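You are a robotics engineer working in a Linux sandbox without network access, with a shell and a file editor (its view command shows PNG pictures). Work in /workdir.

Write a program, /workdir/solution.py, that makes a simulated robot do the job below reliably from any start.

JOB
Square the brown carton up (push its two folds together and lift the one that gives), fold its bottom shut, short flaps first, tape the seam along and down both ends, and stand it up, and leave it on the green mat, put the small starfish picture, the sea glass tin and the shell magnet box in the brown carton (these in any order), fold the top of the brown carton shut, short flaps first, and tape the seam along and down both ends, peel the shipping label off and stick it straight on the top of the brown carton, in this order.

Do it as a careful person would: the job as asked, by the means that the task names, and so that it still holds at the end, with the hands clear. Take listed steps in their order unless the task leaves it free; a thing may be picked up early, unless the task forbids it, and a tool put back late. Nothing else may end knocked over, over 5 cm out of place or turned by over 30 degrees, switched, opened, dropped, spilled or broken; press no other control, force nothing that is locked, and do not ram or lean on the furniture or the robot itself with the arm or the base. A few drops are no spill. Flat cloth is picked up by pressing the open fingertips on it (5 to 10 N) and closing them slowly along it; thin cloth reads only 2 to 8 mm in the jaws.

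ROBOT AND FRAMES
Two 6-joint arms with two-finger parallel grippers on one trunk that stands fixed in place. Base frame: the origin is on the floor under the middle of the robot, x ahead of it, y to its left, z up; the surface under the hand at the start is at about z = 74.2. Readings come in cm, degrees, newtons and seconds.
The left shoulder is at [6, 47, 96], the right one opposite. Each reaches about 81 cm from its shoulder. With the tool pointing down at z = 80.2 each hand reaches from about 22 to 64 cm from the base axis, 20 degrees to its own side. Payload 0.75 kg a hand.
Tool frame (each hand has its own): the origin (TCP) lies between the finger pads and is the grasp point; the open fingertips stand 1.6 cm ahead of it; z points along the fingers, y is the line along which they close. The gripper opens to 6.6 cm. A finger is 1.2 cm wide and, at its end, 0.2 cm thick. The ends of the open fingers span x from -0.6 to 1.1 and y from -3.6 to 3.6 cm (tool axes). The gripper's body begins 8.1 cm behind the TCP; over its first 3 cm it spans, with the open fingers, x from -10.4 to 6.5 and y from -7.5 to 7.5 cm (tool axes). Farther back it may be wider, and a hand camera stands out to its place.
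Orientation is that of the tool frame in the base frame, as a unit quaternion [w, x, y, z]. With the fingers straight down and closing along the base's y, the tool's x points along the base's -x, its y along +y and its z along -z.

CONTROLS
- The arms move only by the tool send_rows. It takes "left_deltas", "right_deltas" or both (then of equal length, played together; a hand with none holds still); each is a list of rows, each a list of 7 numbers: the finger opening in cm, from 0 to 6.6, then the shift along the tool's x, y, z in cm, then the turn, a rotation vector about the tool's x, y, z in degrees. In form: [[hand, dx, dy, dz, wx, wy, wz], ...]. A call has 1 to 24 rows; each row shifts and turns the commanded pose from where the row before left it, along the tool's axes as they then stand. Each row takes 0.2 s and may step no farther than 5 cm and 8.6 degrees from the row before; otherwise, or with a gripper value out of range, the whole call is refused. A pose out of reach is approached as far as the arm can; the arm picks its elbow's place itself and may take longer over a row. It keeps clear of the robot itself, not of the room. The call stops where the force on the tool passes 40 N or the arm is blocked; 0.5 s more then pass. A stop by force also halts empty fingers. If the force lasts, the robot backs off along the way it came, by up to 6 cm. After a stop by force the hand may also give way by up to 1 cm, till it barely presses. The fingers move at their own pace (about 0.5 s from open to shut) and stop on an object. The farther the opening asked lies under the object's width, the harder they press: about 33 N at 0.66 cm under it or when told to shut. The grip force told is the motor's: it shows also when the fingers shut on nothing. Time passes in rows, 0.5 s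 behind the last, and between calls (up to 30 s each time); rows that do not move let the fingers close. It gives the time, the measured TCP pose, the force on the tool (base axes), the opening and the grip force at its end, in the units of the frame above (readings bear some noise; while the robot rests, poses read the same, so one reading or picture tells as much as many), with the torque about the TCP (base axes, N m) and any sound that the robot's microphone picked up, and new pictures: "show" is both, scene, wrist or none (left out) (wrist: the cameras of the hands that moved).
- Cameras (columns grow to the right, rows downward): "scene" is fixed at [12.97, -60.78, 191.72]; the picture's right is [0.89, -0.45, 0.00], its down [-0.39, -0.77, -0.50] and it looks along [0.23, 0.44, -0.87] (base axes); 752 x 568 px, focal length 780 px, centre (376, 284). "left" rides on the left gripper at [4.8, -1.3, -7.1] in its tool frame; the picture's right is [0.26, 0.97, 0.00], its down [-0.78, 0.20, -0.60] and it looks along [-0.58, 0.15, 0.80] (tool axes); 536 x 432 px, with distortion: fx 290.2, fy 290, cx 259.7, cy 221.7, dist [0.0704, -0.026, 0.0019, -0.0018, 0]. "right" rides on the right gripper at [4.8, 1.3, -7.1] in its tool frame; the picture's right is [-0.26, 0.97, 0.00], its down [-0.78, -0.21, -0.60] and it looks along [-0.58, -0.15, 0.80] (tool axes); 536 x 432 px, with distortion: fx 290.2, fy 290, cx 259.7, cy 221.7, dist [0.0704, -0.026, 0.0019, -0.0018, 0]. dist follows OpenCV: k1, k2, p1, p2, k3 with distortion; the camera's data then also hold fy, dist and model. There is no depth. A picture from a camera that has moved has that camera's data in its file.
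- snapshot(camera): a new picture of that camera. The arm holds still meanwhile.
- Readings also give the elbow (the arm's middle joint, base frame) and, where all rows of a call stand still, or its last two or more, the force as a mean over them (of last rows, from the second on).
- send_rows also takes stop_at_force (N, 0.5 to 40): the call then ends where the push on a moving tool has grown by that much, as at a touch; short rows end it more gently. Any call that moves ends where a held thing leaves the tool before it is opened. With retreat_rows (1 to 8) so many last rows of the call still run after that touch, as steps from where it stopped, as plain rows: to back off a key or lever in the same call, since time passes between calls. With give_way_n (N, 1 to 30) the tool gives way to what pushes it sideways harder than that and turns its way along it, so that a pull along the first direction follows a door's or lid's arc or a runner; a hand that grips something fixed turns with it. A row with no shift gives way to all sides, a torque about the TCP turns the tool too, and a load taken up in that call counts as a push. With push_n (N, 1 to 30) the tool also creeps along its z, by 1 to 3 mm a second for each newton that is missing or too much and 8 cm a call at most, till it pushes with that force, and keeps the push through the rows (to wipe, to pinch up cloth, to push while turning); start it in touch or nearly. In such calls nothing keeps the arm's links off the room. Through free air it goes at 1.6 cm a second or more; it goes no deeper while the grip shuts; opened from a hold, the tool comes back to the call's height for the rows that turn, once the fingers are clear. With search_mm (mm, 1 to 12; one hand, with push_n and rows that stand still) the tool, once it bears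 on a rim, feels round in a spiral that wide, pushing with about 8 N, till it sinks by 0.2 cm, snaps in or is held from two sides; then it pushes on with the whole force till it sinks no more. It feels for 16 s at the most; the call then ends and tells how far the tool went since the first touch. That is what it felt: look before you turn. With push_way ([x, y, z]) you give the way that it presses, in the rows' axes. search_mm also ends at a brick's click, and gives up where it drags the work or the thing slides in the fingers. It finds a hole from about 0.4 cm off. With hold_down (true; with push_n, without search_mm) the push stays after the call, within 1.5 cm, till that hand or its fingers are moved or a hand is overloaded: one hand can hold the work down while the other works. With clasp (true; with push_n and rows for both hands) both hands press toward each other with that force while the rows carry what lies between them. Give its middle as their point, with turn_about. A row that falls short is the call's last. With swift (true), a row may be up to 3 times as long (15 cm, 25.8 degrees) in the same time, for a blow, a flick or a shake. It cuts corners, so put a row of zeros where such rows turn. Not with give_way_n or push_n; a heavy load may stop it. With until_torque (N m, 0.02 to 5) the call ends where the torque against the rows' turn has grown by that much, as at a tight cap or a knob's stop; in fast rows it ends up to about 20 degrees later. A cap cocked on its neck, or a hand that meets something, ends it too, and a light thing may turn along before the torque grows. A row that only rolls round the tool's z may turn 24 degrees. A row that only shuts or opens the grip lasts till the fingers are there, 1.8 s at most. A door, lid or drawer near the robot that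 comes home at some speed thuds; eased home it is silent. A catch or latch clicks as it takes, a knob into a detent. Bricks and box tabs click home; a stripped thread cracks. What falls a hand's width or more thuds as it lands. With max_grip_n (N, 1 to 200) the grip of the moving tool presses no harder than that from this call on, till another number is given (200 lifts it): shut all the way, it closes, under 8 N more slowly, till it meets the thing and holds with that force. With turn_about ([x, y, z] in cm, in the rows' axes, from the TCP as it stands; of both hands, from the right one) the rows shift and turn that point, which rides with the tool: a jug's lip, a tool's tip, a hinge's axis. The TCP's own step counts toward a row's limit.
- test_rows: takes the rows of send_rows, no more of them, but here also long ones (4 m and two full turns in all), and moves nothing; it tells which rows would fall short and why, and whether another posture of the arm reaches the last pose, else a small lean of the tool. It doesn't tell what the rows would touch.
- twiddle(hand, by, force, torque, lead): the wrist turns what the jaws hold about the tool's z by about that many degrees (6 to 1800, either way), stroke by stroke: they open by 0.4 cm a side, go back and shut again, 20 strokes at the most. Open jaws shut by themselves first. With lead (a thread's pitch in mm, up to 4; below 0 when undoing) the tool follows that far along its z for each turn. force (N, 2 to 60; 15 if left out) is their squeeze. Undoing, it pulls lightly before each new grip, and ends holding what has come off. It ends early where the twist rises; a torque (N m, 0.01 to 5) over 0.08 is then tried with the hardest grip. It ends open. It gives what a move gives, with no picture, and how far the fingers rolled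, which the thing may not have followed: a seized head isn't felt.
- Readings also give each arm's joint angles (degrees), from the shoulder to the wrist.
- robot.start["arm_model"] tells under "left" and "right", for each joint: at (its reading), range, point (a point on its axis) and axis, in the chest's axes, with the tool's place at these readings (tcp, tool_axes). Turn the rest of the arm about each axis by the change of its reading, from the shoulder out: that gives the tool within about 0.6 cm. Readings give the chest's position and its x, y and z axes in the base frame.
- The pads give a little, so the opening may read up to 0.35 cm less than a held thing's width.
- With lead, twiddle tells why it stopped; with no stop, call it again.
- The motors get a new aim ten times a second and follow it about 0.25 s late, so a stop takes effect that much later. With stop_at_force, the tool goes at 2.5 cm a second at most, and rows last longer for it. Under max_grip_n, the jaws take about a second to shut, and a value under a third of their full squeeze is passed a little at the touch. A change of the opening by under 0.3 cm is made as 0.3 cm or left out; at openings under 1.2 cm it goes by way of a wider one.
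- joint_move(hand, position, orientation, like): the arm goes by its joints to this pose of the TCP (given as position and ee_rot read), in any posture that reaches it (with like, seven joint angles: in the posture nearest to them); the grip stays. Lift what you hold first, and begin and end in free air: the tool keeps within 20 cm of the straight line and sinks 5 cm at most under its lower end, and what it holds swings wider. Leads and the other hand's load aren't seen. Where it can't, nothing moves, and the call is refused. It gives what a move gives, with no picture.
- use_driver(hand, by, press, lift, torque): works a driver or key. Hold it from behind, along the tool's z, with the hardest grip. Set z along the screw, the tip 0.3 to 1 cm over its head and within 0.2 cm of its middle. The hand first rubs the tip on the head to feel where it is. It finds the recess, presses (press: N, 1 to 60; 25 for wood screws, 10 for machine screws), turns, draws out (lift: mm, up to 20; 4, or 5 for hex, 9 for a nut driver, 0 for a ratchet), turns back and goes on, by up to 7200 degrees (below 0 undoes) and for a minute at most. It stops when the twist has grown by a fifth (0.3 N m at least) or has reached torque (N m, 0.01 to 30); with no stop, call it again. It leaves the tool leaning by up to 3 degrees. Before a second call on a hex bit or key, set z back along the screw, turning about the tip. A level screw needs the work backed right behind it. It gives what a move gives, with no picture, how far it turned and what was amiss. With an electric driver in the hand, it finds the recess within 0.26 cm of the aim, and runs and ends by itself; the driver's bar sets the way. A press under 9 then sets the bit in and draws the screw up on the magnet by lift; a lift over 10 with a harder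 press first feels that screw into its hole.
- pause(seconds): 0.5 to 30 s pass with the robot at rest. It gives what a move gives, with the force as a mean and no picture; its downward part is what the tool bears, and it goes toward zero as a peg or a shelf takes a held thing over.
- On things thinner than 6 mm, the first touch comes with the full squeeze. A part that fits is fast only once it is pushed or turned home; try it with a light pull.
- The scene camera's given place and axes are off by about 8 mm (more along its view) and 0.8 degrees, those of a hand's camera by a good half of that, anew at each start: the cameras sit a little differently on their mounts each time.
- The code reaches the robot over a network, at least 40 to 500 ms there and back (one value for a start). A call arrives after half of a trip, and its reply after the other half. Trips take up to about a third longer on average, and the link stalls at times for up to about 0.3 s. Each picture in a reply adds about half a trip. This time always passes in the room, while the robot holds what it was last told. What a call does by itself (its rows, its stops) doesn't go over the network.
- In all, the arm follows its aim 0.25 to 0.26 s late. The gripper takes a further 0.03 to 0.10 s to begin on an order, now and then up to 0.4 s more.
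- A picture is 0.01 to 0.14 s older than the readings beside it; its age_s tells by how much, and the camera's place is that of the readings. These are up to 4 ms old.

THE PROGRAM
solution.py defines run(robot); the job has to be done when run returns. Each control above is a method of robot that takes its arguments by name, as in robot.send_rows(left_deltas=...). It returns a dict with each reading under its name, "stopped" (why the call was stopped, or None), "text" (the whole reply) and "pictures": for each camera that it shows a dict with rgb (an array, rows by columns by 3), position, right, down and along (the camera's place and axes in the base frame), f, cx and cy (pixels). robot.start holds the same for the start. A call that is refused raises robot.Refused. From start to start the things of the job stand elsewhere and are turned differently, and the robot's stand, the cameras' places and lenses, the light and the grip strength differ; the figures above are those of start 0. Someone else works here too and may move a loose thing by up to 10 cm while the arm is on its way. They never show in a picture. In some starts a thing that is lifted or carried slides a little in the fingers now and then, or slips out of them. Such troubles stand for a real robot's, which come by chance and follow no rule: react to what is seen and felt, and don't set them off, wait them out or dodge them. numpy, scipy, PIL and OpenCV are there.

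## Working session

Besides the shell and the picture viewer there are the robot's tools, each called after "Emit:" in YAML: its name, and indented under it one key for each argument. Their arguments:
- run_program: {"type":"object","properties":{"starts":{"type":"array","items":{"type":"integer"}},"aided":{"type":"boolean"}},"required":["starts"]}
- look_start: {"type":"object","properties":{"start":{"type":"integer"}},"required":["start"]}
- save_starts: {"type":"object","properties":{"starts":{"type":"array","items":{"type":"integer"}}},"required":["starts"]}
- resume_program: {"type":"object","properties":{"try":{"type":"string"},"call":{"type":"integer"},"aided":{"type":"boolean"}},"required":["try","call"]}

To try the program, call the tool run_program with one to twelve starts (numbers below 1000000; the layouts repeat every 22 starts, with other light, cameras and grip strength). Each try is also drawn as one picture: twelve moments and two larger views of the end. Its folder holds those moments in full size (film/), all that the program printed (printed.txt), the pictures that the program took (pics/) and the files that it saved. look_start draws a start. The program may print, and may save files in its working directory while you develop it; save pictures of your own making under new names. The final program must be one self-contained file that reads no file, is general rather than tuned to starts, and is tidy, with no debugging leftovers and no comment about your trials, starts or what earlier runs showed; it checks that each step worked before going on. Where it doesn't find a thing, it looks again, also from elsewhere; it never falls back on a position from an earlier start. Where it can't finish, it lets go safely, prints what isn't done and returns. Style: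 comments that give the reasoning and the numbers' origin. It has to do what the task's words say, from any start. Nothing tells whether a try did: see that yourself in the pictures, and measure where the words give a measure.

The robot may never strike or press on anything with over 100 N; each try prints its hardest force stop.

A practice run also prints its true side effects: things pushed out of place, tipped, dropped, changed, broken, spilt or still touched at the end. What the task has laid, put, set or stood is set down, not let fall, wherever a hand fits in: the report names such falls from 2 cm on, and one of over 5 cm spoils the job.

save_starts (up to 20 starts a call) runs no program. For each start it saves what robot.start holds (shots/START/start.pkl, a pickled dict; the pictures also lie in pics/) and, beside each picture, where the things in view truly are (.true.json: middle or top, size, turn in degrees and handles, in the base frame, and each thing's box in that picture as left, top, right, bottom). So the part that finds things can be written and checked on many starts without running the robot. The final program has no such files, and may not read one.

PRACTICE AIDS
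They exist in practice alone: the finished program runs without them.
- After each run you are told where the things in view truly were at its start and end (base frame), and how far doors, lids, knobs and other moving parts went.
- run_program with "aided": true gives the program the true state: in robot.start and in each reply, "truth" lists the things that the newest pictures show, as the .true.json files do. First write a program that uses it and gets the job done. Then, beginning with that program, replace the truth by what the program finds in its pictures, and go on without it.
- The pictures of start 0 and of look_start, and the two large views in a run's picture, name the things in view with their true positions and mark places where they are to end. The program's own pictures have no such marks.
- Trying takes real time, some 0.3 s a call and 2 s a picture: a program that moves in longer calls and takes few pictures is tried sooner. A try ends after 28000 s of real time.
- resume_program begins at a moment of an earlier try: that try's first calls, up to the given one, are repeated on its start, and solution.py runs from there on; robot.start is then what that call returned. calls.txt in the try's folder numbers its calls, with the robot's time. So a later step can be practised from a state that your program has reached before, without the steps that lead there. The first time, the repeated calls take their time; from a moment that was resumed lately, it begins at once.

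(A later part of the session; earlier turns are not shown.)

```bash
cd /workdir; ls; wc -l src/*.py
```

```text
__pycache__
dev
pics
runs
shots
solution.py
src
start0
tmp
   122 src/a_geom.py
   420 src/b_arm.py
   138 src/c_view.py
   141 src/d_things.py
   102 src/e_calib.py
   227 src/f_sight.py
   153 src/g_square.py
   363 src/h_close.py
    83 src/i_turn.py
   116 src/j_load.py
   120 src/k_label.py
    83 src/l_job.py
     6 src/z_run.py
  2074 total
```

```bash
cd /workdir; cat src/h_close.py
```

```text
# ----------------------------------------------------------------------------
# Folding an end of the carton shut and taping it.  Poses are in the frame of the
# rim: x along the seam, toward the right arm's end, and z up.
# ----------------------------------------------------------------------------
ROLLER = vec(14.15, -5.1, 76.9)  # in the gun's frame; its radius is 1.2
GUN_GRIP = pose((-3.5, -1.7, 76.6), pointing(X, 0, X))  # at the root of the handle, as near the weight as can be
GUN_STRIP = np.vstack([drum(*ROLLER[:2], 1.3, (74.6, 79.4)), slab([8], (2.5, 4), (74.6, 79.4))])  # tape, roll to roller
GUN_BALLS = np.array([(3.9, 0.8, 76.9, 6.3), (*ROLLER, 2.8), (10, -3, 76.9, 3.5)] + [(x, -1.7, 76.9, 2) for x in (-8, -11, -14)])


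class Closing(Squaring):
    def bending_pose(self, carton, hinge, along, way, angle, gap, lean):
        """One fingertip on a flap that is bent this way by this angle, with the other so far before it."""
        radius, tilt = np.interp(angle, (40, 90), (6.1, 4.5)), np.interp(angle, (0, 40, 70, 110), (3, 8, 20, 12))
        tip = hinge - 0.4 * Z + radius * (Z * cos(angle) + way * sin(angle)) + 0.3 * (Z * sin(angle) - way * cos(angle))
        # Leaning along the crease, the hand's body stays clear of the other flaps.
        R = axes(pointing(way, tilt, along)[:, 2] - along * np.tan(np.radians(lean)), x=along)
        return carton.rim @ tip_at(tip + gap / 2 * (way * cos(tilt) + Z * sin(tilt)), R)

    def short_flap_pose(self, carton, arm, angle, gap=0.0):
        along = vec(cos(carton.skew), sin(carton.skew), 0) * arm.side
        # The near camera has to dip in between the long flaps before the hand leans to lift the far one over them.
        lean = np.interp(angle, (105, 140), (10, 21))
        return self.bending_pose(carton, -arm.side * HALF_LONG * X - 2.3 * along, along, np.cross(along, Z), angle, gap, lean)

    def from_both_sides(self, force):
        """A force of the left hand, in the carton's axes, and its mirror image for the right hand."""
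        return {arm: self.carton.frame[:3, :3] @ (vec(arm.side, arm.side, 1) * force) for arm in self.arms}

    def pinch_and_bend(self, pose_for, way, goal):
        """Pinch two opposite flaps, pull the carton square and to the goal by them, and bend them to 75 degrees."""
        def paths_for(carton):
            states = [(0, CARD), (11, 0.7), (22, 1), (32, 1.4), (42, 1.7), (46, 3.2), (60, 3.2), (75, 3.2)]
            pinch = {arm: pose_for(carton, arm, 0, CARD) for arm in self.arms}
            return {arm: [shifted(pinch[arm], 4.5 * Z), pinch[arm]] + [pose_for(goal, arm, *state) for state in states]
                    for arm in self.arms}

        paths = self.reach_for_carton(paths_for, 4.5)
        self.go({arm: path[1] for arm, path in paths.items()}, 1)
        self.settle(*self.arms)
        self.set_grip(0, *self.arms, max_grip_n=8)
        self.go({arm: path[2] for arm, path in paths.items()}, 1, 2)
        self.carton = goal
        # The hands stay upright, so the fingers have to part as the flaps lean over between them.
        for grip, part, ahead, down in ((0, np.s_[3:5], 3, 1), (1.4, np.s_[5:7], 4, 2), (3.2, np.s_[7:], 1, 5)):
            self.left.grip = self.right.grip = grip
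            self.go({arm: path[part] for arm, path in paths.items()}, 0.6, push=self.from_both_sides(way * ahead - Z * down))

    def dwell(self):
        self.take(self.robot.pause(seconds=15))  # a crease gives way slowly

    def crease(self, pose_for, way, most):
        """Bend two flaps on from about 75 degrees and let them go: they spring back by about 55 degrees."""
        def bend(angles, step, force):
            self.go({arm: [pose_for(self.carton, arm, angle) for angle in angles] for arm in self.arms}, step,
                    push=self.from_both_sides(force))

        self.left.grip = self.right.grip = 0
        bend((85, 95), 0.6, -5 * Z)
        bend(np.linspace(95, most, 6)[1:], 0.5, 6.5 * (way * cos(most) - Z * sin(most)))
        self.settle(*self.arms, within=1.2)
        self.dwell()
        bend(np.linspace(most, most - 105, 11)[1:], 1, 0 * Z)
        self.go({arm: shifted(arm.aim, out) for arm, out in self.from_both_sides(4.5 * Z - 1.5 * way).items()})

    def fold_short_flaps(self):
        """The long flaps would jam on short ones that do not rest near 90.  Folded in, these also keep the carton square."""
        def paths_for(carton):
            angles = np.linspace(min(*carton.flaps[:2], 60) - 20, 80, 8)
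            paths = {arm: [self.short_flap_pose(carton, arm, angle) for angle in angles] for arm in self.arms}
            return {arm: [shifted(path[0], 4.5 * Z)] + path for arm, path in paths.items()}

        if max(self.carton.flaps[:2]) < 30:
            goal = self.taping_place(self.carton.stance).but(flaps=(40, 40, *self.carton.flaps[2:]))
            self.pinch_and_bend(self.short_flap_pose, X, goal)
        else:
            self.go({arm: path[1:] for arm, path in self.reach_for_carton(paths_for, 0).items()}, 0.7)
        self.crease(self.short_flap_pose, X, 146)
        self.carton = self.carton.but(flaps=(85, 85, *self.carton.flaps[2:]))

    def long_flap_pose(self, carton, arm, angle):
        inward = -arm.side * Y
        back = np.interp(angle, (-75, -15), (2.5, 0.5))  # the edge of a spread flap rides on the finger's shank
        tip = -inward * HALF_SHORT + 5.5 * (Z * cos(angle) + inward * sin(angle)) + back * (Z * sin(angle) - inward * cos(angle))
        # Each arm comes aslant from its own end.  Flatter fingers would lift the carton by its spread flaps.
        slant, least = (60, 45) if arm is self.left else (30, 27)
        tilt = np.interp(angle, (-20, 20, 90), (least, 45, 40))
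        return carton.rim @ tip_at(tip, pointing(rot(Z, slant) @ inward, tilt, -arm.side * Z))

    def fold_long_flaps(self):
        """Both at once, so that the pushes cancel.  False if they jam on a short flap."""
        def paths_for(carton):
            first = min(carton.flaps[2:])
            angles = np.maximum((first, first * 0.67 + 7, first * 0.33 + 14, 22, 35, 50, 65, 78, 90), first - 5)
            paths = {arm: [self.long_flap_pose(carton, arm, angle) for angle in angles] for arm in self.arms}
            return {arm: [shifted(path[0], 3.5 * arm.side * carton.frame[:3, 1])] + path for arm, path in paths.items()}

        paths = self.reach_for_carton(paths_for, 0)
        for part in (np.s_[1:3], np.s_[3:6]):
            self.go({arm: path[part] for arm, path in paths.items()}, 0.5, push=self.from_both_sides((0, -4, -1.5)))
        for force in (4, 4, 7, 7, 10, 10, 13, 13, None):
            if (self.right.lag() - self.left.lag()) @ self.carton.frame[:3, 1] < 1.2:
                break
            if force is None:
                self.go({arm: path[4::-1] for arm, path in paths.items()}, 1, push=self.from_both_sides((0, 0, 0)))
                return False
            self.press(self.from_both_sides((0, -force, -0.3 * force)), 20)
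        self.go({arm: path[6:] for arm, path in paths.items()}, 0.5, push=self.from_both_sides((0, 0, -5)))
        self.carton = self.carton.but(flaps=(90,) * 4)
        return True

    def fold_shut(self):
        """Ends with the left hand holding both long flaps down, one fingertip on each."""
        left, right = self.arms
        for _ in range(3):
            if max(self.carton.flaps[2:]) < 25:
                self.fold_short_flaps()
            if self.fold_long_flaps():
                break
        else:
            raise Trouble("the flaps jam")
        self.press({right: -7 * Z})
        self.find_carton()
        rim = self.carton.rim
        self.go({left: shifted(left.aim, rim[:3, :3] @ vec(0, 3, 9))}, 1.5, push={left: 0 * Z})
        # Its flap has sprung up to 40 degrees; the outer fingertip takes it down again.
        path = [rim @ tip_at(vec(-7.5, y, z), pointing(X, 45, -Z)) for y, z in ((1.2, 8), (1.2, 3), (0.3, 1.5), (0, 0.4))]
        left.grip = 6.6
        self.go({left: path[0]})
        self.settle(left)
        self.go({left: path[1]}, 0.7)
        # 20 N, at a friction of 0.3, keep the carton from sliding under the roller and the tape's pull.
        self.go({left: path[2:]}, 0.4, push={left: -20 * Z})
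        self.go({right: shifted(right.aim, rim[:3, :3] @ vec(0, -4, 5))}, 1.5, push={right: 0 * Z})

    def hold_gun(self, grip):
        """grip is the tool's pose in the gun's frame.  The handle is 2.2 cm thick and the gun weighs 4 N."""
        self.gun_grip, gun = grip, inv(grip)
        balls = np.column_stack([place(gun, GUN_BALLS[:, :3]), GUN_BALLS[:, 3]])
        self.right.carry(1.5, balls, 4.0, place(gun, (2, -0.5, 76.9)), place(gun, ROLLER))

    def gun_path(self, home):
        """Tool poses to look at the gun, to reach it, and to raise it.

        Lifted flat, the gun swivels in the fingers, so it is rolled on to its edge with its nose on the table.
        The hand begins with 11 degrees of that roll, which keeps the forearm off the end of its turn.
        """
        def rolled(point, roll, dip=0):
            return home @ pose(point, rot(Y, dip) @ rot(X, roll)) @ pose(-point)

        # The camera sees nothing beyond its own side of the hand, so the hand looks from a tipped pose.
        look = rolled(GUN_GRIP[:3, 3], 30) @ pose((-2, -1.7, 91), pointing(X, 28, X))
        reach = [rolled(GUN_GRIP[:3, 3], 11) @ GUN_GRIP @ pose(-back * Z) for back in (6, 0)]
        nose = vec(ROLLER[0], ROLLER[1] - 1.2, TABLE)
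        options = [[look] + reach + [shifted(rolled(nose, roll, dip), lift * Z) @ GUN_GRIP
                                     for roll, dip, lift in ((25, 1, 0), (most, 3, 0), (most, 5, 9))] for most in (60, 52, 45, 38)]
        return max(options, key=lambda path: min(self.right.posture(path)[1], 5))

    def grip_handle(self, path):
        """Go in from one pose to the other and shut the hand on the gun's handle.  False if it is not there."""
        right = self.right
        self.go({right: path[0]}, 1.5)
        self.settle(right)
        if not self.creep(right, path[1]):
            return False
        self.settle(right)
        self.set_grip(0, right, max_grip_n=200)
        return 1.6 < right.width < 2.7

    def release_handle(self):
        self.right.carry()
        self.set_grip(5, self.right)
        self.go({self.right: self.right.aim @ pose(-7 * Z)}, 1.5)

    def take_gun(self):
        for _ in range(3):
            path = self.reach_for(self.right, GUN, self.gun_path, 5)
            if self.grip_handle(path[1:3]):
                self.gun_home = self.places.pop(GUN)
                self.hold_gun(GUN_GRIP)
                self.go({self.right: path[3:]}, 1.2, 5)
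                return self.hold_gun(GUN_GRIP @ pose(R=rot(Y, 5)))  # its nose sinks by about that much as it comes up
            self.release_handle()
        raise Trouble("the tape gun could not be gripped")

    def bring_gun_home(self):
        """After a slip: find the gun and slide it back to where it lay."""
        right = self.right

        def path(turn, pitch, lean):
            R = rot(X, lean) @ pointing(X, pitch, rot(Z, turn) @ X)
            here, home = (M @ pose(GUN_GRIP[:3, 3], R) for M in (self.places[GUN], self.gun_home))
            return [here @ pose(-back * Z) for back in (6, 0)] + [shifted(blend(here, home, t), 0.3 * Z) for t in (0.1, 0.5, 1)]

        self.places[GUN] = pose((*place(right.read, 4 * Z)[:2], 0))
        self.set_grip(5, right)
        for _ in range(4):
            self.survey(right, [GUN])
            if steps_between(self.places[GUN], self.gun_home, 2, 8) == 1:
                return
            boxes = self.things(but=GUN) + self.carton.boxes()
            slants = sorted(((pitch, lean) for pitch in (5, -15, 25, -35, 45) for lean in (0, 12, -12)), key=norm)
            best = right.roomiest([path(turn, *slant) for slant in slants for turn in (0, 180)], boxes, 1)
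            self.approach({right: best}, 5)
            if self.grip_handle(best[:2]):
                self.go({right: best[2:]}, 1, 4)
                self.places[GUN] = self.gun_home
            self.release_handle()
        raise Trouble("the tape gun could not be brought back to its place")

    def find_gun_in_hand(self):
        """The gun may have slid or swivelled in the fingers, and 6 degrees of that keep the tape from sticking."""
        view, held, pivot = self.look(self.left), self.right.read @ inv(self.gun_grip), pose(self.gun_grip[:3, 3])

        def moved(p):
            return pivot @ pose((p[0], 0, p[1]), rot_exp((0, *p[2:]))) @ inv(pivot)

        def parts(p):
            return [(place(held @ moved(p), GUN_STRIP), 2)] + GUN.at(held @ moved(p))

        for swivel in (0, 20, 40, -20):
            fit, agreement = view.match([view.blue, view.orange], parts, (0, 0, swivel, 0), (0.3, 0.3, 12, 1))
            if agreement > 0.7:
                self.hold_gun(inv(moved(fit * (1, 1, 1, 0))) @ self.gun_grip)  # the flat pads allow no twist
                break
        return norm(rot_log(GUN_GRIP[:3, :3].T @ self.gun_grip[:3, :3]))

    def put_gun_back(self):
        right = self.right
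        path = self.gun_path(self.gun_home)
        down = [P @ inv(GUN_GRIP) @ self.gun_grip for P in path[:1:-1]]
        try:
            self.approach({right: down}, 0)
            self.go({right: down[1:]}, 1, 5)
            self.release_handle()
            self.places[GUN] = self.gun_home
        except Slipped:
            self.bring_gun_home()

    def gun_pose(self, x, z, lean):
        """The tool's pose for the roller at x, z over the seam, and the gun leaning toward +x by so much."""
        R = rot(Y, lean) @ np.column_stack([-Z, X, -Y])
        return self.carton.rim @ pose(vec(x, 0, z) - R @ ROLLER, R) @ self.gun_grip

    def tape_seam(self):
        """Tape sticks only where the roller bears on it: up one end, along the top and down the other end.

        About 1 N m twists the gun in the fingers, so it leans the way that the roller is pushed.
        """
        left, right = self.arms
        end, top = HALF_LONG + CARD + 1.2, CARD / 2 + 1.2  # of the roller's axis
        low = -4.2  # each strip goes nearly half way down, short of the other's end
        way = ((7, 6, 30), (17, 4, 45), (end, low, 48), (end, 0, 60), (0, top, 15), (-end, top, -30), (-end, low, -60), (-26, -2, 10))
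        self.approach({right: [self.gun_pose(*p) for p in way]}, 0)
        if self.find_gun_in_hand() > 16:
            return False
        self.go({right: self.gun_pose(*way[1])})
        self.find_carton()

        def roll(points, push, step=0.45):
            push = self.carton.rim[:3, :3] @ vec(push[0], 0, push[1])
            self.go({right: [self.gun_pose(*p) for p in points]}, step, 4, push={right: push})
            if right.width > 2.6:  # the handle twists the fingers apart
                raise Trouble("the roller has caught")

        def find_wall(way):
            if not self.feel(right, way * self.carton.rim[:3, 0], 4):
                raise Trouble("the roller did not meet the carton")
            return place(inv(self.carton.rim) @ right.aim, right.point)[0]

        def height():
            return place(inv(self.carton.rim) @ right.read, right.point)[2]

        roll([(end + 2.3, low, 45)], (0, 0), 1)
        self.settle(right)
        x, self.heard = find_wall(-1), ""
        for force in (6.5, 8.5, 10):
            roll([(x, low, 45)], (-force, 0))
            roll([(x, low + 1, 47)], (-force, 2))  # the tape pulls back with about 3 N as it comes off the roll
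            roll([(x, -0.3, 55)], (-force, 3))
            if "rip" in self.heard:
                break
            roll([(x + 1, -1, 55), (x + 1, low, 45)], (0, 0))
        else:
            roll([(x + 3, low, 45), way[1]], (0, 0), 1)
            return False
        roll([(x, 0.5, 55)], (-5, 3))
        for rise in (0.6, 1.2, 1.8):  # a roller that is at all low catches on the flaps' ends
            roll([(x - 0.2, top + rise + max(0, right.lag()[2]), 50)], (-3, 3))
            roll([(x - 2, top + rise, 30)], (-3, 1))
            if right.lag() @ self.carton.rim[:3, 0] > -0.5:
                break
        roll([(x - 2.5, top, 20)], (-3, -7))
        roll([(x - 5, top, 20)], (-3, -7))
        roll([(0, top, 15)], (-3, -7))
        self.press({right: -6 * Z})
        top = height()

        # Half the seam is enough to keep the flaps shut.  The left hand makes way, and holds beside the tape.
        rim = self.carton.rim
        side = [rim @ tip_at(vec(x, y, z), pointing(unit((1, -1, 0)), 45, -Z)) for x, y, z in ((-6, 9, 7), (0, 5.5, 4), (0, 5.5, 0.4))]
        self.let_up(left)
        self.go({left: [shifted(left.aim, 2 * Z), shifted(left.aim, rim[:3, :3] @ vec(-4, 0, 6))]}, 1)
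        left.grip = 0
        self.go({left: side[:2]})
        self.settle(left)
        self.go({left: side[2]}, 0.7)
        self.press({left: -16 * Z})
        self.find_carton()

        roll([(-5, top, 10), (1.7 - end, top, -15)], (-3, -7))
        for beyond in (0, 0.5, 1, 1.5):
            if height() > top - 0.6:
                roll([(0.3 - end - beyond, top - 0.5, -40)], (-1, -4))
        roll([(-end - 1.2, -0.6, -60)], (0, 0))
        x = find_wall(1)
        roll([(x, -0.8, -60)], (6, -1))
        roll([(x, low - 0.5, -60)], (6, -3))
        # Drawn away, the gun cuts the tape.  It swings about the hand, as the shoulder could not lift it farther out.
        for away, rise, lean in ((1, -0.6, -30), (6.5, -0.3, -12), (9, 0.3, -3), (11, 1, 5), (14, 3, 10)):
            if away < 10 or not self.heard.endswith("snap"):
                roll([(x - away, low + rise, lean)], (0, 0), 0.7)
        if not self.heard.endswith("snap"):
            raise Trouble("the tape was not cut")
        self.let_up(left)
        self.go({right: [self.gun_pose(x - 9, 1, 5), self.gun_pose(x - 4, 7, 10)], left: side[1::-1]}, 1)
        self.travel(right, self.gun_pose(*way[0]))
        return True

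    def tape_up(self):
        for _ in range(5):
            try:
                self.take_gun()
                taped = self.tape_seam()
                self.put_gun_back()
                if taped:
                    break
            except Slipped:
                self.bring_gun_home()
        else:
            raise Trouble("the tape could not be got to stick")

    def end_is_bare(self, arm):
        """Look at the end wall on an arm's side: tape is redder than the card beside it by 0.5 in log colour."""
        wall = shifted(self.carton.rim, -arm.side * (HALF_LONG + CARD) * self.carton.rim[:3, 0])
        inward = self.carton.turn + (0 if arm is self.left else 180)
        view = self.look_from(arm, place(wall, -2 * Z), 24, (50, 40, 60), inward + vec(0, -20, 20, -40, 40))
        self.park(arm)
        if view is None:
            return False
        middle, beside = (view.sample(view.redness - view.blueness, place(wall, slab([0], ys, (-1.5, -2, -2.5, -3)))[None])
                          for ys in ((-1, -0.5, 0, 0.5, 1), (-6, -5, -4.5, 4.5, 5, 6)))
        return np.median(middle) < np.median(beside) + 0.15

    def close_end(self):
        self.fold_shut()
        self.tape_up()
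        self.park(self.right, self.left)
        self.find_carton()
        if any(self.end_is_bare(arm) for arm in self.arms):
            raise Trouble("the tape does not reach down both ends")
```

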